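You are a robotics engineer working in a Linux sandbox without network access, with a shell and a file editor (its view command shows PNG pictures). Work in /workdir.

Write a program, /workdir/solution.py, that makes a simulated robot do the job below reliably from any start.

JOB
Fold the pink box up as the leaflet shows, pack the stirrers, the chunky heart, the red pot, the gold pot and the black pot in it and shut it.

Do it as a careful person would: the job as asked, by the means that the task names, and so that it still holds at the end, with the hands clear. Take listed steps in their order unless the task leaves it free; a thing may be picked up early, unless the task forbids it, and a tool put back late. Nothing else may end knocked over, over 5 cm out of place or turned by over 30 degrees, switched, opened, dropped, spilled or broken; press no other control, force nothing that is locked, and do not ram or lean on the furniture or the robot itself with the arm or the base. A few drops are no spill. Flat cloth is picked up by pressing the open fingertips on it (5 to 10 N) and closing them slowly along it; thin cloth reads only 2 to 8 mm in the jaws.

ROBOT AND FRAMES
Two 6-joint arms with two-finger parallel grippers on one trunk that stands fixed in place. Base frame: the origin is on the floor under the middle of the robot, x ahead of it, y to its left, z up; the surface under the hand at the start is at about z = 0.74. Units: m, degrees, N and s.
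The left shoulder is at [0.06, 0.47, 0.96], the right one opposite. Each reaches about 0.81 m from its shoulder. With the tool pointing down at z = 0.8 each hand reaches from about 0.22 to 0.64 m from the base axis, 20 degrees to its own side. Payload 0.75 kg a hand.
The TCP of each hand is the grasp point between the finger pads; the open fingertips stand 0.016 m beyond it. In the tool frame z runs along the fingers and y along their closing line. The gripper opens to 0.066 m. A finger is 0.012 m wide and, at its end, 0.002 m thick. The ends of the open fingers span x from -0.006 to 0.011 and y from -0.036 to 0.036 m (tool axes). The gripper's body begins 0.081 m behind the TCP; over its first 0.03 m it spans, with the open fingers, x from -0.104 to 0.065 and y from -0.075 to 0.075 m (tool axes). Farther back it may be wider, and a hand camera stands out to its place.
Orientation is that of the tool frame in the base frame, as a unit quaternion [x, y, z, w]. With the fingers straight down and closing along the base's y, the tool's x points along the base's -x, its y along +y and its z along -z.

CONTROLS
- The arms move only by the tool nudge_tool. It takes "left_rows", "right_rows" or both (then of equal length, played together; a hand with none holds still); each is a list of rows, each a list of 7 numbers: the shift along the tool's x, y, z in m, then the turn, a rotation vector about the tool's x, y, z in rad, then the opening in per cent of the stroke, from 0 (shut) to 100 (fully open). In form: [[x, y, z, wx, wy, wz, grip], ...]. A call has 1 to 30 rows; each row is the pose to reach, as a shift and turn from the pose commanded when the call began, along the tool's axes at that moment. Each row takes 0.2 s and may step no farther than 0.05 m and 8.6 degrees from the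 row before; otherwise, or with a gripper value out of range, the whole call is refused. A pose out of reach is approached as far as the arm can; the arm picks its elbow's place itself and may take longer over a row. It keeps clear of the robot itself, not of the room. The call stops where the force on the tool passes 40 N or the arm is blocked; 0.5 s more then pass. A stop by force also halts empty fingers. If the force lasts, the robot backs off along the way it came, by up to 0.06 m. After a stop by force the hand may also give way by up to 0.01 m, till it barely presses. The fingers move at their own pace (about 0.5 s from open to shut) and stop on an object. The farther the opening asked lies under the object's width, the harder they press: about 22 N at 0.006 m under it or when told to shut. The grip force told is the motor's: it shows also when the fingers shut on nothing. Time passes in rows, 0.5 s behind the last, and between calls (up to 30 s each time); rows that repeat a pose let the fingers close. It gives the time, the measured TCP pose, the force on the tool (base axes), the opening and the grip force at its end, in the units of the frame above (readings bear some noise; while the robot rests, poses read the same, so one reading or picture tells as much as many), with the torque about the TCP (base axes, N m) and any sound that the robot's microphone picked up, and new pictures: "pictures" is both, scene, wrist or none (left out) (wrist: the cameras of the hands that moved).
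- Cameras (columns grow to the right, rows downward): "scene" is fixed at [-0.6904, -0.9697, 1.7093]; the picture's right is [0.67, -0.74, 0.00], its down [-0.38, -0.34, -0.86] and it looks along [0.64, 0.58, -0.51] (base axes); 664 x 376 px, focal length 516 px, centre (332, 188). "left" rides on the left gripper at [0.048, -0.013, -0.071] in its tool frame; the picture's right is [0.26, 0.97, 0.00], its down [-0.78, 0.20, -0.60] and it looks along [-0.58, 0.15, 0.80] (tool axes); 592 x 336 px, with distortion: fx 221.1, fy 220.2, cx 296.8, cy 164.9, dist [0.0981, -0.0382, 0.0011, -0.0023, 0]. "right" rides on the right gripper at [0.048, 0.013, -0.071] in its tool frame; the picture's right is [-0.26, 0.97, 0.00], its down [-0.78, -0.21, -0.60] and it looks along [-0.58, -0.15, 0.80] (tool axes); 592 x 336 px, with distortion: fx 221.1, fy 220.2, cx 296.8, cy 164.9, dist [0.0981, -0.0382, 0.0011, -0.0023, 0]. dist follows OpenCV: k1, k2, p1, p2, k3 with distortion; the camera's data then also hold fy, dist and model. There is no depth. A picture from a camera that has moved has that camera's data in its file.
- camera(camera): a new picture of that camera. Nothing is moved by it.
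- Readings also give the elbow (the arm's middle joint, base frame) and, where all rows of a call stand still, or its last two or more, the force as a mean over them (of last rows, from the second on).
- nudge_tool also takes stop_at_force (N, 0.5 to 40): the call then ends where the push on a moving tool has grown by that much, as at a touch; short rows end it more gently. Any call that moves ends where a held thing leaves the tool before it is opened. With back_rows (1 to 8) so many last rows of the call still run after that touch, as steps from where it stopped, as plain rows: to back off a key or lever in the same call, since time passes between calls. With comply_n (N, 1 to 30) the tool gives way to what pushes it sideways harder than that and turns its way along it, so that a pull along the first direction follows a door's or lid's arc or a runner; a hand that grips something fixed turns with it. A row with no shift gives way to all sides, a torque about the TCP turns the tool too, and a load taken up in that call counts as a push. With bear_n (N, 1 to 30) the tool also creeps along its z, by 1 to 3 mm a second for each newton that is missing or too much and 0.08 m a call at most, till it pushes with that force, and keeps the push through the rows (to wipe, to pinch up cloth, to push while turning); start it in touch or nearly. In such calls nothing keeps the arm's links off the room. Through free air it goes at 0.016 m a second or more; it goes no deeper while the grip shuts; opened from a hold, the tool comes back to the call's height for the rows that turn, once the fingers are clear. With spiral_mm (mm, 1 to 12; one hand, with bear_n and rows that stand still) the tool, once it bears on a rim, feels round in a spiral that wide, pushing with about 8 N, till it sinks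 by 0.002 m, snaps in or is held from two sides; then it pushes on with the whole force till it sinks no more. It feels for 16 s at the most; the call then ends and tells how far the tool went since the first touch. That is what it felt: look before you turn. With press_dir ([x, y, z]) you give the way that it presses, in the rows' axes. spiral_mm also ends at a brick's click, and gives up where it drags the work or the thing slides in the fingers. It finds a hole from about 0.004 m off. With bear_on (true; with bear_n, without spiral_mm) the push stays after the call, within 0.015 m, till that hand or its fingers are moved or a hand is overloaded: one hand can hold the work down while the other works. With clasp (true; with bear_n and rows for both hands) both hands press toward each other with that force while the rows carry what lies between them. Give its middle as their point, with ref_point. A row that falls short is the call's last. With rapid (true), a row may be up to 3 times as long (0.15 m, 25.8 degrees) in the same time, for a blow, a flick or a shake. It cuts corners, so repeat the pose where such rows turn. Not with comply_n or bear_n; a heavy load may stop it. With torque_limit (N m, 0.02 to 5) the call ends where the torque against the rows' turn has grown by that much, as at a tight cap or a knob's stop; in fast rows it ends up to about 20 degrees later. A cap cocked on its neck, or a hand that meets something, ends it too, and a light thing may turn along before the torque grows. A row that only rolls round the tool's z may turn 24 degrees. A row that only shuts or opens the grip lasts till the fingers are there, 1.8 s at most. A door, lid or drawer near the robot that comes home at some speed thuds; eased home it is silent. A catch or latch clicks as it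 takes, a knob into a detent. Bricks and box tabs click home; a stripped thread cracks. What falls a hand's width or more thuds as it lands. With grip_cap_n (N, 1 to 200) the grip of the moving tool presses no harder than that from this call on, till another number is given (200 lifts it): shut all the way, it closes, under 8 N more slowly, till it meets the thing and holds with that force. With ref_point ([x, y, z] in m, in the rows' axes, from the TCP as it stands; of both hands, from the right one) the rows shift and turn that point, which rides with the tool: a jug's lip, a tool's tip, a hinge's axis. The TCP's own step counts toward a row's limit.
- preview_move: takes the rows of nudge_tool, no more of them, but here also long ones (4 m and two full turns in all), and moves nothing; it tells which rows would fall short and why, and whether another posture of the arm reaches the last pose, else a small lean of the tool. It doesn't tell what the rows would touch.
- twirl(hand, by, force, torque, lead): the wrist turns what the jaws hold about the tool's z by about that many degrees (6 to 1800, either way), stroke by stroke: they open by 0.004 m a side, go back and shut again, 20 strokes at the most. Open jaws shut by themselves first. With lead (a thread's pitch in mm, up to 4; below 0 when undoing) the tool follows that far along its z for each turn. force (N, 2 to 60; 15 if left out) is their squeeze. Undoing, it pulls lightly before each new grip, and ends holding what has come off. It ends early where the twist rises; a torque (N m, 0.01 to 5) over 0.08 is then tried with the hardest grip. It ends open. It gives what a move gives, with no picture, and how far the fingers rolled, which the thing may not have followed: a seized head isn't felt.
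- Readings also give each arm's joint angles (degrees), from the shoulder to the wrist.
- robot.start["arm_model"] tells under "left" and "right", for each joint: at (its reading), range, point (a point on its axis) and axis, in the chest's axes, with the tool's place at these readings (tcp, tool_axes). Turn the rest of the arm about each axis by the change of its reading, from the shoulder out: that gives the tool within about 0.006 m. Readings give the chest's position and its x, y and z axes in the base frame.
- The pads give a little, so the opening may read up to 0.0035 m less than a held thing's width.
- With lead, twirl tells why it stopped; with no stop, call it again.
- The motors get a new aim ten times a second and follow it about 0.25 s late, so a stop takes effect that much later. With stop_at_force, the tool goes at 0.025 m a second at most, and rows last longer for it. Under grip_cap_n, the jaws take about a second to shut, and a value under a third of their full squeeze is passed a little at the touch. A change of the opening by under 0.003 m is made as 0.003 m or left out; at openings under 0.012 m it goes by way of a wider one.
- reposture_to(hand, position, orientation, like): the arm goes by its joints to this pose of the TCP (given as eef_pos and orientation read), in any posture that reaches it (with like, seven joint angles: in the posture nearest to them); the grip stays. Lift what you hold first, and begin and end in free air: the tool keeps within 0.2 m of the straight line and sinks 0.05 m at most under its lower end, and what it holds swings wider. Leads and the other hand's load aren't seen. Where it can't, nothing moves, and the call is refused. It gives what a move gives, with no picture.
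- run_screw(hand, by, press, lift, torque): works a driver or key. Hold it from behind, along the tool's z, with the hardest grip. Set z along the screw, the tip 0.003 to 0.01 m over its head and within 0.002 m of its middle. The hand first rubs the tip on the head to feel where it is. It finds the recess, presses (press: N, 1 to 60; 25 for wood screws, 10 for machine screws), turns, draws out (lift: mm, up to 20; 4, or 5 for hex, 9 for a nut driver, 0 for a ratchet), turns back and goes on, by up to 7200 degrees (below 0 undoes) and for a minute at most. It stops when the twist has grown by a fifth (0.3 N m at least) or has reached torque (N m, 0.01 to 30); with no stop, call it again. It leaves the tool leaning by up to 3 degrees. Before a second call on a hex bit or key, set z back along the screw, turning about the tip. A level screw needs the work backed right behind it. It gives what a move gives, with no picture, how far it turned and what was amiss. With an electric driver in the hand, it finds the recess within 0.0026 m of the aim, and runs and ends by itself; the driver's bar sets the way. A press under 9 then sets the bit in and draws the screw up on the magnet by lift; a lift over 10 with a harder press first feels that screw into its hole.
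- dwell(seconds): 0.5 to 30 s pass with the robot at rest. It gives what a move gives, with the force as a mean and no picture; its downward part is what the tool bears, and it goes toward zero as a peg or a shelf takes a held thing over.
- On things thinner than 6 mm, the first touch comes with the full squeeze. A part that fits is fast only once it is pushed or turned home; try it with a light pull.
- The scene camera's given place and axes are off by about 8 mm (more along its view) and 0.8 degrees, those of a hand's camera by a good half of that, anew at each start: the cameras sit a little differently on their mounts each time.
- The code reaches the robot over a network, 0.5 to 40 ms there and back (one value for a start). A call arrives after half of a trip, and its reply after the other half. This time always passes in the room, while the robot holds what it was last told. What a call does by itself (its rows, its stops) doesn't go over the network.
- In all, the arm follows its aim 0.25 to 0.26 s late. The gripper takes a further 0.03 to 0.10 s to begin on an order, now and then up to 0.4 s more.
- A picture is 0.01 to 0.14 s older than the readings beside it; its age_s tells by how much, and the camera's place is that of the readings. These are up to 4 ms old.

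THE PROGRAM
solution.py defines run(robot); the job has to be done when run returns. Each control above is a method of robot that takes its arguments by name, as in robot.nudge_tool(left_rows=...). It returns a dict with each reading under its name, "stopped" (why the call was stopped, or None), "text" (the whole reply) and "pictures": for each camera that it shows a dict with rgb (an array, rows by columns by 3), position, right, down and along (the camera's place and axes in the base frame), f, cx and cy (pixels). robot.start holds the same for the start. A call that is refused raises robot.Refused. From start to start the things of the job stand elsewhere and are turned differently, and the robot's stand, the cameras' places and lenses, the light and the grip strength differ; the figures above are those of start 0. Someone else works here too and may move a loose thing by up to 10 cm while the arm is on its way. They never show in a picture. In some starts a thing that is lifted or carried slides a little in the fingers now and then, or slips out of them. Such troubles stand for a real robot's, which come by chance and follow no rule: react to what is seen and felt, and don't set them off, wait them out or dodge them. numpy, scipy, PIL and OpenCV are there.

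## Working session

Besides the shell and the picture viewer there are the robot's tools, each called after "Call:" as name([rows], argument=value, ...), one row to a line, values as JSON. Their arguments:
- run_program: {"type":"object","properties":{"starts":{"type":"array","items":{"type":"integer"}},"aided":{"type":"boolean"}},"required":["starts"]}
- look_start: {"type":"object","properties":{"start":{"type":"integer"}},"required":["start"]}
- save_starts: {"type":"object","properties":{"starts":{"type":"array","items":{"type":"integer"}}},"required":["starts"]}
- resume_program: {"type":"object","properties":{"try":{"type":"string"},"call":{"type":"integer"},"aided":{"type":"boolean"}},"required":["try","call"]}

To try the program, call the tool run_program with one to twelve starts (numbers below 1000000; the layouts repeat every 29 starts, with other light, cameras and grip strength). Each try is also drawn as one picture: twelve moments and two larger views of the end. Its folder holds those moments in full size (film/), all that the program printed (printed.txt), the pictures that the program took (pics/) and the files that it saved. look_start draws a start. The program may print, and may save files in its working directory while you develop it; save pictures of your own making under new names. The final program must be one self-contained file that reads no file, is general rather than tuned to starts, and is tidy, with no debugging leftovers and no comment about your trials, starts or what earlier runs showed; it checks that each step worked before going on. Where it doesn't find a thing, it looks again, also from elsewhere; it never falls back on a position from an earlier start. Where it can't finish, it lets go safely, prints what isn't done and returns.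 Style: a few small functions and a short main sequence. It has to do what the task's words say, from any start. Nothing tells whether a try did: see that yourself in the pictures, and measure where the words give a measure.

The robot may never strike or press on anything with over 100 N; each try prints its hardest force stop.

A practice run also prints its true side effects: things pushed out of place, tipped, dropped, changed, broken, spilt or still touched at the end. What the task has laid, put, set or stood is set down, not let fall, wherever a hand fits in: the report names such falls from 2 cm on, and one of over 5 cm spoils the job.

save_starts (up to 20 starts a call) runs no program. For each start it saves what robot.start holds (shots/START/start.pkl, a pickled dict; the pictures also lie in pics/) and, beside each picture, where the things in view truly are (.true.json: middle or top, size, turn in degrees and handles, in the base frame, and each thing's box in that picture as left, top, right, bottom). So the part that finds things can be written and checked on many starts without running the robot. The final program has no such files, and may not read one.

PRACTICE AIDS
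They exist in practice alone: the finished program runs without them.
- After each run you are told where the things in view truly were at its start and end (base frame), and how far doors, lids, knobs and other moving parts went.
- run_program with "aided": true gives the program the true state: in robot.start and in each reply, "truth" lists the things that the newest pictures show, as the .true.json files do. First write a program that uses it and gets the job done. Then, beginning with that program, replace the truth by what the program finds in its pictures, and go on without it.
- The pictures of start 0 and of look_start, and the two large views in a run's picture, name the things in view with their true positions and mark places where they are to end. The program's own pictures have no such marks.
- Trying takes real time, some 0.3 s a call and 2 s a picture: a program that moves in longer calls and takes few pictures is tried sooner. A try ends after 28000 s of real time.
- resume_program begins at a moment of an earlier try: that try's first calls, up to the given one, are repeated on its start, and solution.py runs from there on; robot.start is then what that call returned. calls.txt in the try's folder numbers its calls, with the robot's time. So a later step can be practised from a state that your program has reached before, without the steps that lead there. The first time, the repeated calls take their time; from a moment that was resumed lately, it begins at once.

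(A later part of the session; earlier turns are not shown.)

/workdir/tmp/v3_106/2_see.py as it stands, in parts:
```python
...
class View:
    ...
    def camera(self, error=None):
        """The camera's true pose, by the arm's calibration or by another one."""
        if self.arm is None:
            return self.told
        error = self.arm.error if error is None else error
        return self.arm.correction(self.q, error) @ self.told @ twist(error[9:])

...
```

```bash
cd /workdir && cat v3/2_see.py
```

```text
# --------------------------------------------------------------------------------------------------- the box's shape

CARD = 0.0026
SIDE = {1: "right", -1: "left"}
END = {1: "back", -1: "front"}


def mirrored(half):
    return half + [(-x, y) for x, y in half[::-1]]


def design():
    """Each panel's parent and its outline in the flat blank (mm), whose first and last corner lie on the crease."""
    inner = [(93.6, -144.4), (91.6, -193.8), (70, -193.8), (66, -196.7), (38, -196.7), (34, -193.8)]
    wing = [(92.4, 141.7), (111.2, 153), (124.4, 170.3), (135.2, 191.5), (135.2, 278), (92.4, 294.8)]
    wall = [(96.5, -83.2), (147.7, -83.2), (147.7, 83.2), (96.5, 83.2)]
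    ear = [(100, 83.2), (100, 142.7), (135.7, 142.7), (145.8, 122.8), (145.8, 83.2)]
    panels = {"base": (None, mirrored([(96.5, 86.5), (96.5, -86.5)])),
              "front wall": ("base", mirrored([(97.5, -86.5), (97.5, -137.5)])),
              "wall top": ("front wall", mirrored([(95.5, -137.5), (95.5, -144.4)])),
              "inner wall": ("wall top", mirrored(inner)),
              "back wall": ("base", mirrored([(96.3, 86.5), (96.3, 137.7)])),
              "lid": ("back wall", mirrored([(92.4, 137.7), (92.4, 300.5)])),
              "lid flap": ("lid", mirrored([(87.7, 300.5), (75.6, 344.1)]))}
    for s, side in SIDE.items():
        panels[f"{side} lid wing"] = ("lid", [(s * x, y) for x, y in wing])
        panels[f"{side} side"] = ("base", [(s * x, y) for x, y in wall])
        for t, end in END.items():
            panels[f"{side} {end} ear"] = (f"{side} side", [(s * x, t * y) for x, y in ear])
    return panels


class Panel:
    """A panel of the blank, with its crease and with points along its edges."""

    def __init__(self, parent, outline):
        self.parent, self.outline = parent, np.c_[outline, np.zeros(len(outline))] / 1000
        a, b, middle = self.outline[0], self.outline[-1], self.outline.mean(0)
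        self.pivot = (a + b) / 2 + Z * CARD / 2
        self.outward = unit(np.cross(Z, b - a))
        self.outward *= np.sign(self.outward @ (middle - a))
        self.width = ((self.outline - a) @ self.outward).max()
        self.points, self.along = along_lines(zip(self.outline, np.roll(self.outline, -1, 0)), 0.004)
        self.normals = np.cross(self.along, Z)
        self.normals *= np.sign(((self.points - middle) * self.normals).sum(1))[:, None]

    def fold(self, degrees):
        R = rotmat(np.radians(degrees) * np.cross(self.outward, Z))
        return pose(R, self.pivot - R @ self.pivot)


def cell_of(pts):
    """The row and column of points of the flat blank in its map."""
    return np.clip(pts[:, 1] * 2000 + 420, 0, 1139).astype(int), np.clip(pts[:, 0] * 2000 + 320, 0, 639).astype(int)


def blank_map():
    """The number of the panel in each cell of the flat blank, or -1."""
    labels = np.full((1140, 640), -1, np.int16)
    for i, panel in enumerate(PANELS.values()):
        cv2.fillPoly(labels, [np.column_stack(cell_of(panel.outline)[::-1]).astype(np.int32)], i)
    return labels


PANELS = {name: Panel(*entry) for name, entry in design().items()}
BLANK = blank_map()
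EDGE_OWNER = np.concatenate([[i] * len(panel.points) for i, panel in enumerate(PANELS.values())])
EDGE_POINTS = np.vstack([panel.points for panel in PANELS.values()])
EDGE_ALONG = np.vstack([panel.along for panel in PANELS.values()])
EDGE_NORMALS = np.vstack([panel.normals for panel in PANELS.values()])
EDGE_IS_CUT = BLANK[cell_of(EDGE_POINTS + 0.0015 * EDGE_NORMALS)] < 0
IN_DOUBLE_WALL = np.array([name.endswith("front ear") for name in PANELS])


def tray(angles):
    """Where the base lies in the box's frame: on the table, or in the air if the box is "tipped" onto its lid."""
    return PANELS["base"].fold(angles["back wall"]) if angles.get("tipped") else np.eye(4)


def frames(angles):
    """Where each panel lies in the box's frame for the given angles of the creases."""
    found = {None: tray(angles)}
    for name, panel in PANELS.items():
        found[name] = found[panel.parent] @ panel.fold(angles[name]) if angles.get(name) else found[panel.parent]
    return np.array(list(found.values())[1:])


def turned(Ts, vectors):
    return np.einsum("nij,nj->ni", Ts[:, :3, :3], vectors)


def placed(Ts, pts):
    return turned(Ts, pts) + Ts[:, :3, 3]


def surface(angles, spacing):
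    """Points spread over the panels, in the box's frame."""
    xs, ys = np.meshgrid(np.arange(-0.144, 0.15, spacing), np.arange(-0.19, 0.345, spacing))
    pts = np.c_[xs.ravel(), ys.ravel(), np.full(xs.size, CARD / 2)]
    owner = BLANK[cell_of(pts)]
    return placed(frames(angles)[owner[owner >= 0]], pts[owner >= 0])


def first_hit(Ts, eye, targets):
    """How far along the rays from the eye, as a share of the way to each target, the box is met."""
    nearest = np.full(len(targets), np.inf)
    for i, T in enumerate(Ts):
        start, rays = (eye - T[:3, 3]) @ T[:3, :3], (targets - eye) @ T[:3, :3]
        share = (np.clip(start[2], 0, CARD) - start[2]) / (rays[:, 2] + 1e-12)
        hit = (share > 0) & (BLANK[cell_of(start + share[:, None] * rays)] == i)
        nearest[hit] = np.minimum(nearest[hit], share[hit])
    return nearest


def visible_edges(Ts, eye, pixel):
    """The edge points at which the eye sees pink beside a cut face or the background; `pixel` is a pixel's angle.

    Gives their panels, their places in the blank, and the ways along them and from the pink side across them."""
    owner, upper = np.tile(EDGE_OWNER, 2), np.repeat([1.0, -1.0], len(EDGE_OWNER))[:, None]
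    in_blank = np.tile(EDGE_POINTS, (2, 1)) + (upper > 0) * CARD * Z
    pts, face = placed(Ts[owner], in_blank), Ts[owner, :3, 2] * upper
    along, normal = (turned(Ts[owner], np.tile(vectors, (2, 1))) for vectors in (EDGE_ALONG, EDGE_NORMALS))
    sight = pts - eye
    reach, across = np.linalg.norm(sight, axis=1), np.cross(sight, along)
    across /= np.linalg.norm(across, axis=1, keepdims=True) + 1e-12
    broad = CARD * np.abs((across * face).sum(1)) > pixel * reach
    on_cut = np.tile(EDGE_IS_CUT, 2) & ((sight * normal).sum(1) < 0) & broad
    across *= np.sign((across * np.where(on_cut[:, None], -face, normal)).sum(1))[:, None]
    pink, close, beyond = (first_hit(Ts, eye, pts + across * (k * pixel * reach)[:, None]) for k in (-3, 0.6, 4))
    outline = ((sight * face).sum(1) < 0) & np.isinf(close) & np.isinf(beyond)
    seen = np.isfinite(pink) & (outline | on_cut & (close > 1 - 0.004 / reach))
    return owner[seen], in_blank[seen], along[seen], across[seen]


# --------------------------------------------------------------------------------------- finding the box in pictures

FINGER = np.array([(-1, 0, 16), (9, 0, 16), (9, 2, 16), (-1, 2, 16), (18, 20, -24),
                   (-25, 0, -50), (26, 0, -50), (28, 36, -50), (-25, 36, -50)]) / 1000
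CAMERA_SPREAD = np.array([0.008, 0.008, 0.008, 0.002, 0.002, 0.002])
PINK = np.array([1.36, 1.0, 1.0])


def project(pic, pts):
    """The pixels of points given in the camera's frame."""
    z = np.maximum(pts[..., 2], 1e-4)
    x, y = pts[..., 0] / z, pts[..., 1] / z
    if "dist" in pic:
        k1, k2, p1, p2, k3 = pic["dist"]
        r2 = np.minimum(x * x + y * y, 2.6)
        k = 1 + r2 * (k1 + r2 * (k2 + r2 * k3))
        x, y = x * k + 2 * p1 * x * y + p2 * (r2 + 2 * x * x), y * k + p1 * (r2 + 2 * y * y) + 2 * p2 * x * y
    return np.stack([pic["f"] * x + pic["cx"], pic.get("fy", pic["f"]) * y + pic["cy"]], -1)


def sample(image, xy):
    rows = np.clip(xy, -9, 9999).astype(np.float32).reshape(-1, xy.shape[-2], 2)
    return cv2.remap(image, rows, None, cv2.INTER_LINEAR, borderMode=cv2.BORDER_REPLICATE).reshape(xy.shape[:-1])


class View:
    """A picture with its pinkness, its brightness and the part of it that no finger hides.

    Where the red is overexposed and the other colours suit the card, the card's red is put in its place."""

    def __init__(self, pic, arm=None):
        self.pic, self.arm, self.told = pic, arm, camera_pose(pic)
        self.rgb = (pic["rgb"] * (arm.balance if arm else 1)).astype(np.float32)
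        r, g, b = np.moveaxis(self.rgb, 2, 0)
        raw = pic["rgb"].astype(np.float32)
        self.burnt, self.white = np.clip((raw[..., 0] - 240) / 12, 0, 1), np.clip((raw[..., 1] - 244) / 8, 0, 1)
        r = r + self.burnt * (1 - self.white) * np.maximum(float(PINK[0]) * g - 4 * np.maximum(g - b, 0) - r, 0)
        self.pink, self.value = np.minimum(r - g, 1.5 * (r + b - 2 * g)), np.maximum(r, np.maximum(g, b))
        free = np.ones(r.shape, np.uint8)
        if arm is not None:
            self.q = arm.q
            for side in (1, -1):
                corners = (FINGER + Y * arm.gap / 2) * [1, side, 1]
                edges = np.vstack([np.linspace(a, b, 6) for a in corners for b in corners])
                hull = cv2.convexHull(self.pixels(arm.mount @ twist(arm.error[9:]), edges).astype(np.int32))
                cv2.fillConvexPoly(free, hull, 0)
        self.free = cv2.erode(free, np.ones((7, 7), np.uint8), borderValue=0).astype(np.float32)

    def camera(self, error=None):
        """The camera's true pose, by the arm's calibration or by another one."""
        if self.arm is None:
            return self.told
        error = self.arm.error if error is None else error
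        return self.arm.correction(self.q, error) @ self.told @ twist(error[9:])

    def pixels(self, T, pts):
        return project(self.pic, apply(inv(T), pts))

    def shows(self, T, pts):
        local = apply(inv(T), pts)
        ahead = (local[..., 2] > 0.03) & (np.hypot(local[..., 0], local[..., 1]) < 1.5 * local[..., 2])
        return ahead & (sample(self.free, project(self.pic, local)) > 0.5)


def cross_lines(view, T, pts, along, across, reach):
    """Lines of pixels across projected edges, their directions and the offsets of their samples."""
    uv = view.pixels(T, pts)
    tangent = view.pixels(T, pts + along * 1e-3) - uv
    normal = tangent[:, ::-1] * [-1, 1] / (np.linalg.norm(tangent, axis=1, keepdims=True) + 1e-9)
    normal *= np.sign(((view.pixels(T, pts + across * 1e-3) - uv) * normal).sum(1))[:, None]
    steps = np.arange(-reach - 4, reach + 4.01, 0.5)
    return uv[:, None] + steps[:, None] * normal[:, None], normal, steps


def peaks(strength, weight, xy):
    """The peak on each line that weighs most, to a fraction of a pixel, and whether there is one."""
    score = weight * ((strength >= np.roll(strength, 1, 1)) & (strength > np.roll(strength, -1, 1)))
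    i, k = score.argmax(1).clip(1, strength.shape[1] - 2), np.arange(len(xy))
    a, b, c = strength[k, i - 1], strength[k, i], strength[k, i + 1]
    shift = np.clip(0.5 * (a - c) / np.minimum(a - 2 * b + c, -1e-6), -1, 1)
    return xy[k, i] + shift[:, None] * (xy[k, i + 1] - xy[k, i]), score[k, i] > 0


class Match:
    """The box's edges as they are found within `reach` pixels of where a camera at T in its frame expects them."""

    def __init__(self, view, T, angles, reach):
        Ts = frames(angles)
        owner, in_blank, along, across = visible_edges(Ts, T[:3, 3], 1 / view.pic["f"])
        pts = placed(Ts[owner], in_blank)
        distinct = np.unique(np.c_[view.pixels(T, pts) // 3, in_blank[:, 2]], axis=0, return_index=True)[1]
        hidden = IN_DOUBLE_WALL[owner] & (angles.get("inner wall", 0) > 75)
        used = np.intersect1d(distinct, np.flatnonzero(view.shows(T, pts) & ~hidden))
        used = used if len(used) else [0]
        xy, self.normal, steps = cross_lines(view, T, pts[used], along[used], across[used], reach)
        pink, value = sample(view.pink, xy), sample(view.value, xy)
        fall, within = -ndimage.gaussian_filter1d(pink, 1.6, axis=1, order=1), np.roll(pink, 4, 1)
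        allowed = (within > 0.15 * (np.roll(value, 4, 1) + 20)) & (fall > 0.045 * within)
        allowed &= (sample(view.free, xy) > 0.5) & (np.abs(steps) <= reach)
        weight = allowed * np.minimum(fall / np.maximum(within, 1), 0.12) / (1 + (steps / reach)**2)
        self.found, exists = peaks(fall, weight, xy)
        self.view, self.owner, self.pts = view, owner[used], in_blank[used]
        self.expected = np.sum((value.max(1) >= 70) | (pink.max(1) >= 12))
        self.keep(exists)

    def keep(self, chosen):
        self.owner, self.pts = self.owner[chosen], self.pts[chosen]
        self.found, self.normal = self.found[chosen], self.normal[chosen]

    def misfit(self, T, angles):
        return ((self.view.pixels(T, placed(frames(angles)[self.owner], self.pts)) - self.found) * self.normal).sum(1)


class Fit:
    """The box's place and creases that suit a picture best, sought from a guess in which some creases are loose.

    `frame` is the place as the arm that looked has to take it, with the errors of its calibration, and `share` the
    part of the expected edges that was found."""

    def __init__(self, view, place, angles, loose=(), reaches=(14, 8, 4, 2.5), slack=1.0):
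        names = [name for name in PANELS if name in loose or angles.get(name)]
        spread = np.r_[0.01, 0.01, 0.06, CAMERA_SPREAD * slack, [15 if name in loose else 2 for name in names]]
        camera, x = view.camera(), np.zeros(len(spread))

        def state(x):
            creases = {name: angles.get(name, 0) + change for name, change in zip(names, x[9:])}
            return inv(slid(place, x)) @ camera @ twist(x[3:9]), {**angles, **creases}

        def residuals(x):
            T, creases = state(x)
            return np.r_[self.match.misfit(T, creases), np.repeat([min(creases[name] + 1, 0) for name in names], 8)]

        for reach in reaches:
            self.match = Match(view, *state(x), reach)
            x = solve(residuals, spread, reach / 5, x, 2)
        T, self.angles = state(x)
        self.match.keep(np.abs(self.match.misfit(T, self.angles)) < 1.0)
        self.place, self.frame = slid(place, x), camera @ inv(T)
        found, expected = len(self.match.owner), self.match.expected
        self.share, self.score = found / (expected + 20), 2 * found - expected - 2 * np.sum((x / spread)**2)


def search(view, near, angles, span):
    """How well, and where within `span` of a guess, the box covers the most pink and the least of other colours."""
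    is_pink = view.pink > 0.12 * (view.value + 20)
    evidence = view.free * np.where(is_pink, 1, -1.0 * (view.value > 70))
    evidence = cv2.resize(evidence, None, fx=0.25, fy=0.25, interpolation=cv2.INTER_AREA)
    outlines = [apply(T, panel.outline) for T, panel in zip(frames(angles), PANELS.values())]
    corners, cuts = np.vstack(outlines), np.cumsum([len(outline) for outline in outlines[:-1]])

    def covered(pixels):
        mask = np.zeros(evidence.shape, np.uint8)
        for outline in np.split(pixels.clip(-2000, 2000).astype(np.int32), cuts):
            cv2.fillPoly(mask, [outline], 1, shift=2)
        return np.vdot(evidence, mask)

    for step, turn, count in ((0.02, 0.1, int(span / 0.02)), (0.005, 0.025, 4)):
        shifts, options = step * np.mgrid[-count:count + 1, -count:count + 1, 0:1].reshape(3, -1).T, []
        for yaw in turn * np.arange(-8, 9):
            T = slid(near, [0, 0, yaw])
            scores = [covered(pixels) for pixels in view.pixels(view.camera(), apply(T, corners) + shifts[:, None])]
            options.append((max(scores), shifted(T, shifts[np.argmax(scores)])))
        score, near = best(options)
    return score / (np.sum(evidence > 0.5) + 1), near


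def best(options):
    """The option with the highest score, which is its first entry."""
    return max(options, key=lambda option: option[0])


# --------------------------------------------------------------------------------- calibrating the arms on the blank

FINGER_LINES = np.array([[(-0.8, 32.9, 16), (8.9, 32.9, 15.9)], [(-14.6, 36.5, -24), (-0.8, 32.9, 16)],
                         [(8.9, 35.1, 16), (17.2, 51.5, -24)]]) / 1000
FINGER_POINTS, FINGER_ALONG = along_lines([*FINGER_LINES, *(FINGER_LINES * [1, -1, 1])], 0.0018)
ARM_SPREAD = np.r_[np.radians([1, 1, 1, 3, 3, 3, 1, 0.7, 0.5, 0.4, 0.4, 0.4]), [0.004] * 3]
# the hand, a spot on the blank, the hand's yaw, pitch and roll, and the camera's distance
SIGHTS = [("right", (0, 0), 0, -8, 0, 0.32), ("right", (0, 0.2), -25, -12, 0, 0.25),
          ("right", (0.02, 0.14), 90, 10, 0, 0.25), ("right", (0.02, -0.02), 120, 15, 15, 0.22),
          ("right", (0, -0.08), 70, 0, -15, 0.2), ("left", (0, -0.1), -75, 0, 0, 0.3),
          ("left", (0, -0.1), -20, 0, -15, 0.25), ("left", (0, -0.13), -80, 0, 0, 0.18),
          ("left", (0, 0), -80, 30, 0, 0.27), ("left", (0.02, -0.12), -135, 5, 15, 0.24),
          ("right", (0.06, 0.1), 40, 25, 0, 0.2)]


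class Fingers:
    """The edges of the dark, open fingers in a hand's picture, which tell how its camera sits."""

    def __init__(self, view):
        self.view, self.offset = view, np.zeros(6)
        outward = FINGER_POINTS - np.array([0.004, 0.039, -0.014]) * np.where(FINGER_POINTS[:, 1:2] > 0, 1, [1, -1, 1])
        for reach in (26, 16, 8, 4, 3):
            T = view.arm.mount @ twist(self.offset)
            xy, normal, steps = cross_lines(view, T, FINGER_POINTS, FINGER_ALONG, outward, reach)
            value = sample(view.value, xy)
            rise = ndimage.gaussian_filter1d(value, 2, axis=1, order=1)
            found, exists = peaks(rise, rise * (rise > 4) * (np.roll(value, 7, 1) < 75) * (np.abs(steps) <= reach), xy)
            self.pts, self.found, self.normal = FINGER_POINTS[exists], found[exists], normal[exists]
            self.offset = solve(self.misfit, ARM_SPREAD[9:], reach / 10, self.offset)
        self.count = np.sum(np.abs(self.misfit(self.offset)) < 0.5)

    def misfit(self, offset):
        return ((self.view.pixels(self.view.arm.mount @ twist(offset), self.pts) - self.found) * self.normal).sum(1)


def adjust(rig, place, matches, fingers):
    """Fits both arms' errors and the blank's place to all matches; gives the place and the worst picture's misfit."""
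    def misfits(x):
        errors = {rig.left: x[:15], rig.right: x[15:30]}
        return ([match.misfit(inv(slid(place, x[30:])) @ match.view.camera(errors[match.view.arm]), {}) for match in matches]
                + [2 * seen.misfit(errors[arm][9:]) for arm, seen in fingers.items()])

    x = np.r_[rig.left.error, rig.right.error, np.zeros(3)]
    for scale in (5, 0.7):
        x = solve(lambda x: np.concatenate(misfits(x)), np.r_[ARM_SPREAD, ARM_SPREAD, 0.1, 0.1, 0.3], scale, x)
    for arm, error in zip(rig.arms, (x[:15], x[15:30])):
        arm.error, arm.aim = error, fk(arm.hand, true_joints(arm.aim_q, error))
    return slid(place, x[30:]), max(np.median(np.abs(misfit)) for misfit in misfits(x)[:len(matches)])


def viewpoint(arm, target, yaw, pitch, roll, distance):
    """The pose from which a hand's camera sees a point just before its fingertips."""
    R = down(yaw, pitch, roll)
    return arm.within_reach(pose(R, target - R @ (unit([-0.36, 0, 0.93]) * distance + arm.mount[:3, 3])))


def balance_colours(view):
    """Sets the camera's gains so that the card, if it fills much of the picture, has its usual pink."""
    card = (view.pink > 0.07 * (view.value + 20)) & (view.value > 90) & (view.burnt < 0.5)
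    if card.mean() > 0.08:
        colour = np.median(view.pic["rgb"][card], axis=0)
        view.arm.balance = PINK * colour[1] / colour
    return View(view.pic, view.arm)


def sight_blank(rig, place, fingers):
    """Looks at the blank from many sides; gives its place if all pictures agree."""
    matches, worst = [], np.inf
    for hand, spot, *how in SIGHTS:
        arm, other = rig.arms if hand == "left" else rig.arms[::-1]
        T = viewpoint(arm, apply(place, [*spot, 0]), *how)
        if not arm.reaches(T):
            continue
        rig.park(other)
        rig.swing(arm, T, gap=STROKE)
        view = balance_colours(rig.look(arm))
        fingers[arm] = max(fingers[arm], Fingers(view), key=lambda seen: seen.count)
        fit = Fit(view, place, {}, slack=3)
        if fit.share < 0.6:
            fit = Fit(view, search(view, place, {}, 0.1)[1], {}, reaches=(24, 14, 8, 4, 2.5), slack=5)
        if fit.share > 0.6:
            matches.append(fit.match)
            place, worst = adjust(rig, place, matches, fingers)
        log("sight", hand, fingers[arm].count, round(fit.share, 2), round(worst, 2))  # DEV
    enough = all(sum(match.view.arm is arm for match in matches) >= 3 for arm in rig.arms)
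    return place if enough and worst < 2 else None


def calibrate(rig):
    """Finds the blank in the room in front of the robot and, with it, the errors of both arms; gives its place."""
    pictures = rig.robot.start["pictures"]
    fingers = {arm: Fingers(View(pictures[arm.hand], arm)) for arm in rig.arms}
    for arm in rig.arms:
        arm.error[9:] = fingers[arm].offset
    views = [View(pictures["scene"]), View(pictures["right"], rig.right)]
    for _ in range(3):
        _, guess = best([search(view, flat(0.38, -0.08, np.pi), {}, 0.24) for view in views])
        place = sight_blank(rig, guess, fingers)
        if place is not None:
            return place
        for arm in rig.arms:
            arm.error[:9] = 0
            rig.park(arm)
        views = [View(rig.call("camera", camera="scene")["pictures"]["scene"]), rig.look(rig.right)]
    raise Trouble("the blank is not found")


# ------------------------------------------------------------------------------------------ keeping track of the box

def best_fit(view, states, guesses):
    """The best fit that begins at one of the states (place, angles), with one of the guesses for its creases."""
    fits = [Fit(view, place, {**angles, **guess}, guess) for place, angles in states for guess in guesses or [{}]]
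    return max(fits, key=lambda fit: fit.score)


class Box:
    """What is known of the box: its place on the table and the angles of its creases."""

    def __init__(self, rig, place):
        self.rig, self.place, self.angles, self.view = rig, place, {}, None

    def tipped(self):
        return self.angles.get("tipped", False)

    def postures(self):
        """The angles as they are known and, while the box can rock between its base and its lid, after that."""
        rocked = {**self.angles, "tipped": not self.tipped()}
        return [self.angles, rocked] if 20 < self.angles.get("back wall", 0) < 45 else [self.angles]

    def look(self, arm, hand, *guesses):
        """Finds the box from a pose of the hand in its frame, with guesses for the creases that may have moved.

        Gives the box's frame for this arm. Where the box is not where it was, it is sought, also from higher up."""
        for height in (0, 0, 0.1, 0, 0.18, 0):
            self.rig.swing(arm, arm.within_reach(raised(self.place @ hand, height)), gap=STROKE)
            view = self.rig.look(arm)
            fit = best_fit(view, [(self.place, self.angles)], guesses)
            if fit.share < 0.75:
                elsewhere = [(search(view, self.place, angles, 0.16)[1], angles) for angles in self.postures()]
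                fit = max(fit, best_fit(view, elsewhere, guesses), key=lambda fit: fit.score)
            note(self, view, fit, guesses)  # DEV
            if fit.share > 0.55:
                moved = apart(fit.place, self.place)[0]
                self.place, self.angles, self.view = fit.place, fit.angles, view
                if moved < 0.025 and not height:
                    return fit.frame
        raise Trouble("the box is not found")

    def in_glare(self, name, angle):
        """Whether the last picture is burnt to white where a panel lies at an angle."""
        panel = self.place @ frames({**self.angles, name: angle})[list(PANELS).index(name)]
        pts = apply(panel, PANELS[name].points - 0.004 * PANELS[name].normals)
        return sample(self.view.white, self.view.pixels(self.view.camera(), pts)).mean() > 0.05


def either(name, angles):
    return [{name: angle} for angle in angles]


def above(x, y, height, closing=X, lean=0):
    """A pose in the box's frame from which a hand looks at it."""
    return hand_at(np.eye(4), [x, y, height], slant(Y, lean), closing)


CREASE_VIEWS = {"right side": above(0.04, 0.15, 0.12), "left side": above(-0.04, 0.15, 0.12),
                "right lid wing": above(0.05, 0.29, 0.12), "left lid wing": above(-0.03, 0.29, 0.12),
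                "lid flap": above(0.08, 0.28, 0.12), "wall top": above(0.09, -0.08, 0.14, -Y)}
TRAY_VIEW = above(0.05, 0.1, 0.15)
FRONT_VIEW = above(0.08, -0.14, 0.15, -Y, 25)
LID_VIEW = above(0.05, 0.27, 0.24, X, -5)
FLAP_VIEW = above(0.11, -0.15, 0.1, -Y, 45)
```

```bash
cd /workdir && cat v3/4_pack.py v3/5_shut.py; sed -n 225,320p runs/106_start181/calls.txt | cut -c1-220
```

```text
# ------------------------------------------------------------------------------------------------ the things to pack

def arc(x, y, radius, start, end):
    return [(x + radius * np.cos(a), y + radius * np.sin(a)) for a in np.radians(np.arange(start, end + 1, 15))]


class Thing:
    """A thing's look, its grips and its berth in the box, given in mm and degrees.

    It shows its colours, the last one in its middle, between the heights of `band`, and looks the same after a turn
    by `period`. A grip is (x, y, azimuth, roll). The berth is a spot with the hand's lean and azimuth there."""

    def __init__(self, name, colours, outline, band, period, width, grips, berth):
        self.name, self.colours, self.period = name, colours, period
        self.outline, self.band, self.width = np.array(outline) / 1000, np.array(band) / 1000, width / 1000
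        self.grips = [(np.array([x, y]) / 1000, *np.radians([azimuth, roll])) for x, y, azimuth, roll in grips]
        self.spot, (self.lean, self.facing) = np.array(berth[:2]) / 1000, berth[2:]
        rim = np.vstack([np.linspace(a, b, int(np.linalg.norm(b - a) / 0.005) + 1, endpoint=False)
                         for a, b in zip(self.outline, np.roll(self.outline, -1, 0))])
        self.cloud = np.vstack([np.c_[rim * size, np.full(len(rim), self.band[1] * level)]
                                for size, level in ((1, 0.6), (1, 1), (0.5, 1))])

    def stencil(self, yaw, cell):
        """Weights that give 1 on a map of its footprint and 0 on an even one."""
        half = int((np.linalg.norm(self.outline, axis=1).max() + 0.007) / cell)
        inside = np.zeros((2 * half + 1,) * 2, np.uint8)
        corners = self.outline @ rz(yaw)[:2, :2].T / cell + half
        cv2.fillPoly(inside, [np.round(corners * 16).astype(np.int32)], 1, shift=4)
        ring = (ndimage.distance_transform_edt(inside == 0) * cell < 0.0061) & (inside == 0)
        return (inside / inside.sum() - ring / ring.sum()).astype(np.float32) / 2


def pot(colour, berth):
    grips = [(0, 0, azimuth, 0) for azimuth in range(0, 360, 15)]
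    return Thing(f"{colour} pot", [colour], arc(0, 0, 17.3, 0, 345), (20, 31), 0, 35, grips, berth)


THINGS = [Thing("stirrers", ["wood", "teal"], mirrored([(56.5, -10), (56.5, 10)]), (0, 17), 180, 20,
                [(0, 0, azimuth, roll) for azimuth in (0, 180) for roll in (0, -12, 12, -24, 24)], (52, -6, 23, 75)),
          Thing("chunky heart", ["wood"], [(0, -24.7), *arc(11.2, 8.8, 15.8, -45, 120), *arc(-11.2, 8.8, 15.8, 45, 225)],
                (0, 18), 360, 47, [(s * 5.6, 3.2, azimuth - s * 45, 0) for s in (1, -1) for azimuth in (0, 180)],
                (-48, 33, 34, 121)),
          pot("red", (14, 50, 24, 120)), pot("gold", (-42, -42, 13, 90)), pot("black", (4, -3, 21, 130))]


def coloured(view, colours, vivid):
    """+1 where the picture has one of the colours, at least so vivid, -1 elsewhere and 0 where the fingers hide it."""
    r, g, b = np.moveaxis(cv2.GaussianBlur(view.rgb, (0, 0), 0.7), 2, 0)
    value = np.maximum(r, np.maximum(g, b)) + 5
    warm, yellow, burnt = (r - g) / value, (g - b) / value, view.burnt > 0.5
    palest = np.interp(g, [245, 253], [0.14, 0.07])
    masks = {"red": warm > 0.55 * vivid,
             "gold": (yellow > 0.38 * vivid) & (burnt | (warm > 0.15 * vivid)),
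             "black": (value * vivid < 0.55 * np.median(value[view.free > 0])) & (np.abs(warm) < 0.25),
             "wood": (yellow > palest * vivid) & (yellow < 0.45) & (burnt | (warm > 0)) & (warm < 0.33),
             "teal": warm < -0.35}
    return view.free * (2 * np.any([masks[colour] for colour in colours], 0).astype(np.float32) - 1)


def locate(view, thing, near, span, vivid=1.0):
    """How well, up to 1, and where within `span` of a guess the thing's footprint suits the picture best."""
    whole, middle = coloured(view, thing.colours, vivid), coloured(view, thing.colours[-1:], vivid)
    camera, fine_turns = view.camera(), range(-8, 9, 2) if thing.period else [0]
    for cell, reach, turns in ((0.002, span, range(0, thing.period + 1, 10)), (0.0007, 0.005, fine_turns)):
        count = int((reach + 0.066) / cell)
        ys, xs = cell * np.mgrid[-count:count + 1, -count:count + 1]
        layers = [apply(near, np.stack([xs, ys, np.full_like(xs, z)], -1)) for z in thing.band]
        footprint = np.minimum(*[sample(whole, view.pixels(camera, pts)) * view.shows(camera, pts) for pts in layers])
        weight = (0.8 + 0.2 * sample(middle, view.pixels(camera, layers[1]))) * (np.maximum(abs(xs), abs(ys)) <= reach)
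        options = []
        for yaw in np.radians(turns):
            scores = weight * cv2.filter2D(footprint, -1, thing.stencil(yaw, cell), borderType=cv2.BORDER_CONSTANT)
            options.append((scores.max(), slid(near, [xs.flat[scores.argmax()], ys.flat[scores.argmax()], yaw])))
        score, near = best(options)
    return score, near


# ----------------------------------------------------------------------------------------------------------- packing

CARRY = 0.07
STAND_EDGE = np.array([0.17, 0.833])
# spots that together give the left hand's camera a view of all that it reaches of the table
LOOKOUTS = [(0.38, 0.17), (0.53, 0.2), (0.37, 0.33), (0.33, 0.04), (0.5, 0.06),
            (0.52, 0.38), (0.27, 0.2), (0.38, -0.08), (0.62, 0.25), (0.3, 0.45)]


def seek(rig, thing, places):
    """Looks for a thing where it was last and then all over the table, noting the place of every thing that is seen."""
    arm, likeliest = rig.left, (0.4, None)
    lookouts = [(x, y, 0) for x, y in LOOKOUTS]
    if thing in places:
        x, y = places.pop(thing)[:2, 3]
        lookouts[:0] = (x, y, 0), (x, y, -50)
    for x, y, turn in lookouts:
        way = [x, y, TABLE] - SHOULDER[arm.hand]
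        rig.swing(arm, viewpoint(arm, [x, y, TABLE], np.degrees(np.arctan2(way[1], way[0])) + turn, 8, 0, 0.3), gap=STROKE)
        view = rig.look(arm)
        seen = {other: locate(view, other, flat(x, y, 0), 0.18) for other in THINGS}
        places.update({other: place for other, (score, place) in seen.items() if score > 0.66})
        noted(rig, view, thing, seen)  # DEV
        if thing in places:
            return places[thing]
        likeliest = best([likeliest, seen[thing]])
    if likeliest[1] is None:
        raise Trouble(f"the {thing.name} cannot be found")
    return places.setdefault(thing, likeliest[1])


def hand_cloud(gap):
    """Points on the fingers' edges, on their rail and under the camera, in the tool's frame."""
    root = [(-0.023, 0, -0.05), (0.023, 0, -0.05), (0.023, 0.029, -0.05), (-0.023, 0.029, -0.05)]
    finger = np.linspace(FINGER[:4], root, 15).reshape(-1, 3) + Y * gap / 2
    rail = np.mgrid[-0.02:0.021:0.02, -0.075:0.076:0.015, -0.081:-0.08].reshape(3, -1).T
    camera = np.mgrid[0.035:0.066:0.01, -0.035:0.011:0.009, -0.072:-0.07].reshape(3, -1).T
    return np.vstack([finger, finger * [1, -1, 1], rail, camera])


def gets_to(arm, T, gap):
    """Whether the arm reaches a pose with ease and with the hand clear of the robot's stand."""
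    if not arm.at_ease(T):
        return False
    pts = apply(fk(arm.hand, arm.motors(T)), hand_cloud(gap))
    return np.hypot(*np.maximum(pts[:, ::2] - STAND_EDGE, 0).T).min() > 0.016


def grasp_at(thing, lean, spot, azimuth, roll=0.0):
    """The hand on a thing that stands on a spot, with the camera on the side of the wrist."""
    way, height = rz(azimuth)[:, 0], thing.band[1]
    middle, pointing = pose(rotmat(roll * way), [*spot, height / 2 + 0.008 * abs(roll)]), slant(way, lean)
    return hand_at(middle, pointing * (0.3 * height - 0.001), pointing, np.cross(Z, way))


def room(obstacles, poses, cloud):
    """The clearance of a cloud of points at each pose, as far as it matters."""
    return obstacles.query([apply(T, cloud) for T in poses], distance_upper_bound=0.01)[0].min(1).clip(0, 0.009)


def grip_options(arm, obstacles, thing, place, lean):
    """The grips in the thing's frame that the arm gets to, rated by their clearance, the wrist's ease and their roll."""
    options, gap = [], thing.width + 0.022
    for grip in (grasp_at(thing, lean, *grip) for grip in thing.grips):
        take = place @ grip
        if gets_to(arm, take, gap) and arm.reaches(raised(take, CARRY)):
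            q = arm.motors(take)
            ease = min(q[4], 0.6) - 0.1 * abs(q[3]) - 0.1 * abs(q[5])
            options.append((room(obstacles, [take], hand_cloud(gap))[0] + 0.005 * ease - 0.04 * abs(take[2, 1]), grip))
    return options


def put_options(arm, obstacles, box, thing, grip, lean):
    """The hand's poses in the box that the arm reaches, rated by their clearance and their nearness to the berth."""
    spots, options = thing.spot + 0.008 * np.mgrid[-14:15, -9:10].reshape(2, -1).T, []
    spots = spots[(np.abs(spots) < [0.075, 0.066]).all(1)]
    cloud = np.vstack([hand_cloud(thing.width + 0.006), apply(inv(grip), thing.cloud)])
    for turn in (0, -20, 20):
        puts = [raised(grasp_at(thing, lean, spot, np.radians(thing.facing + turn)), CARD) for spot in spots]
        scores = room(obstacles, [box.place @ put for put in puts], cloud[apply(puts[0], cloud)[:, 2] > 0.012])
        scores -= 0.15 * np.linalg.norm(spots - thing.spot, axis=1) + 5e-5 * abs(turn)
        chosen = next((i for i in np.argsort(-scores) if arm.at_ease(box.place @ puts[i])), None)
        if chosen is not None:
            options.append((scores[chosen], puts[chosen]))
    return options


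def plan(arm, box, thing, places):
    """The grip in the thing's frame and the hand's pose in the box that best keep clear of the walls and the others."""
    others = [apply(place, other.cloud) for other, place in places.items() if other is not thing]
    obstacles, options = cKDTree(np.vstack([apply(box.place, surface(box.angles, 0.004)), *others])), []
    for lean in range(10 + (thing.lean - 10) % 7, 42, 7):
        grips = grip_options(arm, obstacles, thing, places[thing], lean)
        if grips:
            merit, grip = best(grips)
            options += [(score + 0.5 * merit - 1e-4 * abs(lean - thing.lean), grip, put)
                        for score, put in put_options(arm, obstacles, box, thing, grip, lean)]
    if not options:
        raise Trouble(f"the {thing.name} cannot be reached")
    return best(options)[1:]


def pick(rig, thing, place, grip, trusted):
    """Takes a thing up after a close look, which may fail if its place is trusted; tells whether it is in the fingers."""
    arm = rig.left
    close = arm.within_reach(place @ grip @ pose(p=-0.09 * Z))
    rig.swing(arm, close if gets_to(arm, close, STROKE) else raised(close, 0.035), gap=STROKE)
    view = rig.look(arm)
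    score, now = best([locate(view, thing, place, 0.03, vivid) for vivid in (1, 0.65)])
    noted(rig, view, thing, {thing: (score, now)})  # DEV
    if score < 0.45 and trusted:
        score, now = 1, place
    take, (distance, turn) = now @ grip, apart(now, place)
    if score < 0.45 or distance > 0.018 or turn > 0.3 or not arm.reaches(take):
        return False
    rig.swing(arm, raised(take, 0.035), gap=thing.width + 0.022)
    rig.go(arm, take, speed=0.01)
    rig.go(arm, take, take, gap=0, grip_cap_n=200)
    tru(rig, f"   gripped {arm.gap}")  # DEV
    if abs(arm.gap - thing.width) < 0.007:
        return rig.go(arm, raised(take, CARRY), speed=0.015)
    rig.go(arm, take, gap=STROKE)
    rig.go(arm, raised(take, CARRY))
    return False


def put_in(rig, thing, grip, put):
    """Carries what the left hand holds just over the walls and sets it down; gives up where it slips out."""
    arm, underside = rig.left, apply(inv(grip), np.c_[thing.outline, np.zeros(len(thing.outline))])
    way = [raised(T, TABLE + CARRY - apply(T, underside)[:, 2].min()) for T in arm.way_to(raised(put, CARRY))]
    if rig.go(arm, *way, speed=0.018) and rig.go(arm, raised(put, 0.015), speed=0.012):
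        rig.go(arm, put, put, speed=0.005)
    tru(rig, f"   put {arm.gap} {arm.force}")  # DEV
    rig.go(arm, arm.aim, gap=arm.gap + 0.008)
    rig.go(arm, arm.within_reach(raised(arm.aim, 0.09)), speed=0.015)


def pack_one(rig, box, thing, places):
    """Puts a thing in the box, again and again till it is seen there."""
    for attempt in range(8):
        frame = box.look(rig.left, FRONT_VIEW)
        place = seek(rig, thing, places)
        if (np.abs(apply(inv(box.place), place[:3, 3])[:2]) < [0.09, 0.078]).all():
            return
        grip, put = plan(rig.left, box, thing, places)
        if pick(rig, thing, place, grip, trusted=attempt > 1):
            put_in(rig, thing, grip, frame @ put)
            places[thing] = laid_flat(rig.left.aim @ inv(grip))
    raise Trouble(f"the {thing.name} cannot be put in the box")


def pack_things(rig, box):
    places = {}
    for thing in THINGS:
        if thing not in places:
            seek(rig, thing, places)
    for thing in THINGS:
        pack_one(rig, box, thing, places)
    rig.park(rig.left)


# -------------------------------------------------------------------------------------------------- shutting the lid

# the back wall's and the lid's angle, how far up the lid the right hand pushes, and the hand's lean
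LID_PATH = [(55, 0, 0.14, 58), (75, 3, 0.13, 52), (88, 12, 0.125, 50), (89, 20, 0.113, 48), (89, 30, 0.1, 47),
            (89, 45, 0.066, 40), (89, 52, 0.058, 37), (89, 62, 0.06, 35), (89, 67, 0.06, 33)]


def behind_lid(frame, back, lid, along, lean, out=0.002):
    """The open right hand with one finger on the lid and the other behind the back wall."""
    return hand_at(frame, [0, *on_lid(back, lid, along, out)], slant(-Y, lean), -Y, STROKE / 2)


def before_box(frame, y, z):
    """The shut left hand, pointing at the box from the front."""
    return hand_at(frame, [0, y - 0.002, z], slant(Y, 42), -Y)


def lid_states(*states):
    return [{"back wall": back, "lid": lid, "lid flap": flap} for back, lid, flap in states]


def lower_lid(rig, box, frame):
    """The right hand brings the lid two thirds of the way down, while the left one keeps the box from sliding."""
    left, right = rig.arms
    front = box.look(left, FRONT_VIEW)
    rig.swing(left, before_box(front, -0.12, 0.1), gap=0)
    rig.go(left, before_box(front, -0.11, 0.042))
    rig.go(left, before_box(front, -0.092, 0.042), speed=0.005)
    back, lid = box.angles["back wall"], box.angles.get("lid", 0)
    path = [step for step in LID_PATH[:-1] if step[0] + step[1] > back + lid + 10] + LID_PATH[-1:]
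    along, lean = path[0][2] + 0.01, path[0][3] + 2
    rig.swing(right, behind_lid(frame, back, lid, along + 0.05, lean, 0.025), gap=STROKE)
    rig.go(right, behind_lid(frame, back, lid, along, lean, 0.02))
    rig.go(right, *[behind_lid(frame, *step) for step in [(back, lid, along, lean), *path]], speed=0.005)
    rig.go(left, before_box(front, -0.13, 0.06), before_box(front, -0.15, 0.12))
    box.angles.update({"back wall": 90, "lid": 61})


def tuck_flap(rig, box, frame, more):
    """The left hand pushes the flap in behind the front wall while the lid goes down; tells whether it is in."""
    def at(lid, flap, along, out=0.0012):
        return before_box(front, *on_lid(90, lid, along, out, flap))

    def push(lid, flap, force):
        return force * front[:3, :3] @ rx(np.radians(90 + lid + flap))[:, 2]

    left, right = rig.arms
    front = box.look(left, FLAP_VIEW, *lid_states(*[(90, lid, box.angles["lid flap"]) for lid in (52, 61, 70)]))
    start, rest = box.angles["back wall"] + box.angles["lid"] - 90, box.angles["lid flap"]
    rig.swing(left, at(start, rest, 0.032, 0.04), gap=0)
    rig.go(left, at(start, rest, 0.032, 0.013))
    rig.go(left, *[at(start + 1, flap, 0.032) for flap in np.linspace(rest, 85, 4)], speed=0.004, push=push(start, 85, 3))
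    tru(rig, f"   flap pushed {left.tip(front)}")  # DEV
    steps = [(start + 3, 103, 0.031, 32), (70, 112 + more, 0.03, 30),
             (75, 114 + more, 0.028, 28), (80, 111 + more, 0.024, 26)]
    rig.move({left: [at(lid, flap, along) for lid, flap, along, _ in steps],
              right: [behind_lid(frame, 89, lid + 4, 0.06, lean) for lid, _, _, lean in steps]},
             pushes={left: push(80, 100, 5)}, speed=0.005)
    tru(rig, f"   lid down {left.tip(front)}")  # DEV
    rig.go(left, before_box(front, -0.1, 0.07), push=0 * Z, speed=0.01)
    rig.go(left, before_box(front, -0.14, 0.11))
    box.look(left, FLAP_VIEW, *lid_states((88, 83, 92), (90, 74, 89), (88, 82, 60), (88, 88, 88)))
    y, z = on_lid(box.angles["back wall"], box.angles["lid"], PANELS["lid flap"].width, flap=box.angles["lid flap"])
    log("flap tip", y, z)  # DEV
    return y > -0.084 and z < 0.05


def get_flap_in(rig, box, frame):
    """Tucks the flap in; where it lands on the front wall, the lid is let up and the flap bent further."""
    for more in (0, 6, 12):
        if tuck_flap(rig, box, frame, more):
            return
        rig.go(rig.right, behind_lid(frame, *LID_PATH[-1]), speed=0.004)
        box.angles["lid flap"] = 60
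    raise Trouble("the lid's flap does not go in")


def press_lid(rig, box, frame):
    """The left hand presses the lid home and holds it till its creases have set."""
    left, right = rig.arms
    rig.swing(left, before_box(box.place, -0.06, 0.115), gap=0)
    rig.go(left, before_box(box.place, -0.06, 0.054), speed=0.004, push=-5 * Z)
    rig.press(left, -10 * Z)
    rig.wait(9)
    tru(rig, f"   lid pressed {left.tip(box.place)}")  # DEV
    rig.go(right, *[raised(shifted(right.aim, back * frame[:3, 1]), up) for back, up in ((0.006, 0.006), (0.02, 0.16))])
    unpin(rig, left)


def shut_lid(rig, box):
    for _ in range(3):
        states = (box.angles["back wall"], box.angles.get("lid", 0)), (55, 35), (55, 55)
        guesses = [{"back wall": back + more, "lid": lid} for more in (-7, 0, 7) for back, lid in states]
        frame = box.look(rig.right, LID_VIEW, *guesses)
        if box.angles["back wall"] + box.angles["lid"] < 160:
            lower_lid(rig, box, frame)
            get_flap_in(rig, box, frame)
        press_lid(rig, box, frame)
        rig.park(rig.right)
        box.look(rig.left, FLAP_VIEW, *lid_states((88, 94, 85), (88, 83, 92), (88, 70, 65), (88, 55, 60), (55, 55, 60)))
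        if box.angles["back wall"] + box.angles["lid"] > 176:
            rig.park(rig.left)
            return
    raise Trouble("the lid does not stay shut")


# ----------------------------------------------------------------------------------------------------------- the job

STEPS = [raise_sides, fold_ears, raise_front, roll_inner_wall, raise_back, crease_lid, pack_things, shut_lid]


def let_go(rig):
    """Sets down what is carried, opens the fingers and takes both hands away."""
    rig.regain(rig.arms)
    for arm in rig.arms[::-1]:
        with suppress(Trouble, rig.robot.Refused):
            if arm.squeeze > 5 and arm.gap > 0.015 and arm.aim[2, 3] > TABLE + CARRY:
                rig.go(arm, raised(arm.aim, TABLE + 0.02 - arm.aim[2, 3]), speed=0.005, stop_at_force=15)
            rig.go(arm, arm.aim, arm.aim, gap=min(STROKE, arm.gap + 0.012), push=0 * Z)
            rig.park(arm)


def carry_out(step, rig, box):
    """Does a step; after trouble it begins once more with free hands."""
    try:
        step(rig, box)
    except (Trouble, rig.robot.Refused):
        log("RETRY", traceback.format_exc()[-300:])  # DEV
        let_go(rig)
        step(rig, box)


def run(robot):
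    rig, todo = Rig(robot), list(STEPS)
    try:
        box = Box(rig, calibrate(rig))
        while todo:
            carry_out(todo[0], rig, box)
            todo.pop(0)
    except Exception as trouble:
        let_go(rig)
        print(f"Stopped: {trouble}. Not done:", ", ".join(step.__name__.replace("_", " ") for step in todo))
225 413.5 s nudge_tool
226 413.6 s camera
227 417.4 s nudge_tool
228 418.5 s nudge_tool
229 419.7 s nudge_tool
230 420.6 s nudge_tool
231 422.7 s nudge_tool
232 423.9 s nudge_tool
233 424.6 s nudge_tool
234 431.3 s nudge_tool
235 433.2 s nudge_tool
236 441.7 s dwell
237 444.8 s nudge_tool
238 446.0 s nudge_tool
239 447.1 s nudge_tool
240 450.9 s nudge_tool
241 450.9 s camera
242 457.9 s nudge_tool
243 459.0 s nudge_tool
244 460.1 s nudge_tool
245 461.4 s nudge_tool
246 467.9 s nudge_tool
247 469.8 s nudge_tool
248 478.4 s dwell
249 481.3 s nudge_tool
250 482.6 s nudge_tool
251 483.7 s nudge_tool
252 487.4 s nudge_tool
253 487.4 s camera
254 488.7 s nudge_tool
255 490.0 s nudge_tool
256 492.2 s nudge_tool
257 492.2 s camera
258 494.5 s nudge_tool
259 495.6 s nudge_tool
260 496.7 s nudge_tool
261 497.7 s nudge_tool
262 499.8 s nudge_tool
263 500.9 s nudge_tool
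264 501.7 s nudge_tool
265 508.2 s nudge_tool
266 510.2 s nudge_tool
267 518.7 s dwell
268 521.6 s nudge_tool
269 522.9 s nudge_tool
270 524.0 s nudge_tool
271 527.8 s nudge_tool
272 527.8 s camera
273 530.9 s nudge_tool
274 531.0 s camera
275 536.6 s nudge_tool
276 537.7 s nudge_tool
277 539.0 s nudge_tool
278 544.5 s nudge_tool
279 553.0 s dwell
280 556.0 s nudge_tool
281 556.7 s nudge_tool
282 557.8 s nudge_tool
283 561.5 s nudge_tool
284 561.6 s camera
285 563.8 s nudge_tool
286 564.5 s reposture_to
287 565.3 s reposture_to
288 566.4 s nudge_tool
289 567.2 s reposture_to
290 568.1 s nudge_tool
291 568.8 s reposture_to
292 570.1 s nudge_tool
293 570.8 s reposture_to
294 571.7 s nudge_tool
295 572.5 s reposture_to
296 581.0 s dwell
297 587.5 s nudge_tool
298 588.8 s nudge_tool
299 589.9 s nudge_tool
300 593.7 s nudge_tool
301 593.7 s camera
302 600.1 s nudge_tool
303 600.9 s reposture_to
304 601.6 s reposture_to
305 602.5 s nudge_tool
306 603.3 s reposture_to
307 604.0 s nudge_tool
308 604.7 s reposture_to
309 606.0 s nudge_tool
310 606.7 s reposture_to
311 607.9 s nudge_tool
312 608.6 s reposture_to
313 617.1 s dwell
314 622.9 s nudge_tool
315 624.1 s nudge_tool
316 625.2 s nudge_tool
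317 629.0 s nudge_tool
318 629.0 s camera
319 635.4 s nudge_tool
320 636.1 s reposture_to
```

```bash
cd /workdir && cat v3/e_peek.py; cat > solution.py <<'EOF'
import numpy as np
def run(robot):
    s = robot.start
    for k in ("left_eef_pos","left_contact_force","right_eef_pos","right_contact_force","right_finger_gap","stopped"):
        print(k, s.get(k))
    for cam in ("scene","left","right"):
        r = robot.camera(camera=cam)
        if cam == "scene":
            for x in r.get("truth") or []:
                if "pink" in x["name"]:
                    print(x["name"], np.round(x["centre"],3), x.get("yaw"), x.get("tilt"), x.get("now"))
EOF
```

```text
def run(robot):
    import sys, types
    mod = sys.modules.setdefault(Arm.__module__, types.ModuleType(Arm.__module__))
    for k, v in list(globals().items()):
        if isinstance(v, type): setattr(mod, k, v)
    n, rig, box, t = pickle.load(open(RESUME, "rb"))
    arm = rig.right
    for r in (robot.start, robot.camera(camera="right")):
        if "right_orientation" in r: arm.note(r)
        T = arm.tool()
        t = {x['name'].replace('pink box ', ''): x for x in r.get('truth') or []}
        A, B = sorted((apply(T, TIP + s * Y * arm.gap / 2) for s in (1, -1)), key=lambda p: -p[0])
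        L = t.get('lid', {}).get('centre', [0, 0, 0])
        print('in', ((A - [L[0], L[1], TABLE]) * 1e3).round(1), 'out', ((B - [L[0], L[1], TABLE]) * 1e3).round(1), arm.gap, arm.squeeze, arm.force, L, [t[x]['now'] for x in ('right lid wing',) if x in t])
```

Call:
resume_program(try="106_start181", call=262, aided=true)

```text
start 181: the program crashed; ended at 500 s after 1 calls; force stops 0; side effects: kit box inner is still touched; picture: runs/107_start181/film.png
truly, at the start (base frame, m): pink box middle [0.414, -0.136, 0.741], turned 170.0 degrees; stirrers middle [0.528, 0.24, 0.748], turned -75.0 degrees; pink box inside top [0.414, -0.138, 0.743], turned 170.0 degrees; chunky heart middle [0.631, 0.252, 0.749], turned 89.0 degrees; red pot middle [0.349, 0.149, 0.755], turned 163.0 degrees; gold pot middle [0.499, 0.35, 0.755], turned 85.0 degrees; black pot middle [0.485, 0.124, 0.755], turned 43.0 degrees; pink box right side middle [0.293, -0.116, 0.741], turned to 0.0 degrees (shut 90.0, open 0.0); pink box right front ear middle [0.312, -0.005, 0.741], turned to -0.0 degrees (shut 90.0, open 0.0); pink box front wall middle [0.433, -0.026, 0.741], turned to -0.0 degrees (shut 90.0, open 0.0); pink box wall top middle [0.438, 0.003, 0.741], turned to -0.0 degrees (shut 90.0, open 0.0); pink box inner wall middle [0.442, 0.031, 0.741], turned to -0.0 degrees (shut 90.0, open 0.0); pink box right back ear middle [0.275, -0.226, 0.741], turned to 0.0 degrees (shut 90.0, open 0.0); pink box back wall middle [0.395, -0.247, 0.741], turned to -0.0 degrees (shut 90.0, open 0.0); pink box left side middle [0.534, -0.157, 0.741], turned to 0.0 degrees (shut 90.0, open 0.0); pink box left front ear middle [0.553, -0.046, 0.741], turned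 to -0.0 degrees (shut 90.0, open 0.0)
truly, at the end (base frame, m): pink box middle [0.369, -0.202, 0.742], turned -179.0 degrees; stirrers middle [0.528, 0.24, 0.748], turned -75.0 degrees; chunky heart middle [0.631, 0.252, 0.749], turned 89.0 degrees; red pot middle [0.349, 0.149, 0.755], turned 163.0 degrees; gold pot middle [0.499, 0.35, 0.755], turned 85.0 degrees; black pot middle [0.485, 0.124, 0.755], turned 43.0 degrees; pink box right front ear middle [0.263, -0.092, 0.766], turned to -0.8 degrees (shut 90.0, open 0.0); pink box inner wall middle [0.365, -0.033, 0.742], turned to 0.1 degrees (shut 90.0, open 0.0); pink box wall top middle [0.366, -0.061, 0.742], turned to -0.1 degrees (shut 90.0, open 0.0); pink box left front ear middle [0.438, -0.115, 0.771], turned to 85.6 degrees (shut 90.0, open 0.0); pink box front wall middle [0.367, -0.09, 0.742], turned to -0.0 degrees (shut 90.0, open 0.0); pink box right side middle [0.266, -0.204, 0.766], turned to 74.8 degrees (shut 90.0, open 0.0); pink box left side middle [0.469, -0.2, 0.767], turned to 82.5 degrees (shut 90.0, open 0.0); pink box right back ear middle [0.268, -0.316, 0.766], turned to -0.9 degrees (shut 90.0, open 0.0); pink box left back ear middle [0.442, -0.285, 0.77], turned to 86.7 degrees (shut 90.0, open 0.0); pink box back wall middle [0.371, -0.314, 0.742], turned to 0.0 degrees (shut 90.0, open 0.0)
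truly, parts that move: pink box right side turns from 90 (shut) to 0 (open) degrees: 0 at the start, 0 to 136.4 on the way, 74.8 at the end; pink box right front ear turns from 90 (shut) to 0 (open) degrees: -0 at the start, -1.3 to -0 on the way, -0.8 at the end; pink box front wall turns from 90 (shut) to 0 (open) degrees: -0 at the start, -1.5 to 1.3 on the way, -0 at the end; pink box wall top turns from 90 (shut) to 0 (open) degrees: -0 at the start, -0.1 to 0.4 on the way, -0.1 at the end; pink box inner wall turns from 90 (shut) to 0 (open) degrees: -0 at the start, -0 to 0.8 on the way, 0.1 at the end; pink box right back ear turns from 90 (shut) to 0 (open) degrees: 0 at the start, -1.3 to 0.1 on the way, -0.9 at the end; pink box back wall turns from 90 (shut) to 0 (open) degrees: -0 at the start, -1.7 to 0.4 on the way, 0 at the end; pink box left side turns from 90 (shut) to 0 (open) degrees: 0 at the start, 0 to 142.6 on the way, 82.5 at the end
left_eef_pos [0.4438, -0.0092, 0.7555]
left_contact_force [8.2, -9.3, 4.7]
right_eef_pos [0.2592, -0.0824, 0.8462]
right_contact_force [-4.7, -9.7, 0.6]
right_finger_gap 0.0339
stopped None
pink box [ 0.369 -0.202  0.742] -179.0 0 None
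Traceback (most recent call last):
  File "solution.py", line 11, in run
    print(x["name"], np.round(x["centre"],3), x.get("yaw"), x.get("tilt"), x.get("now"))
                              ~^^^^^^^^^^
KeyError: 'centre'
```

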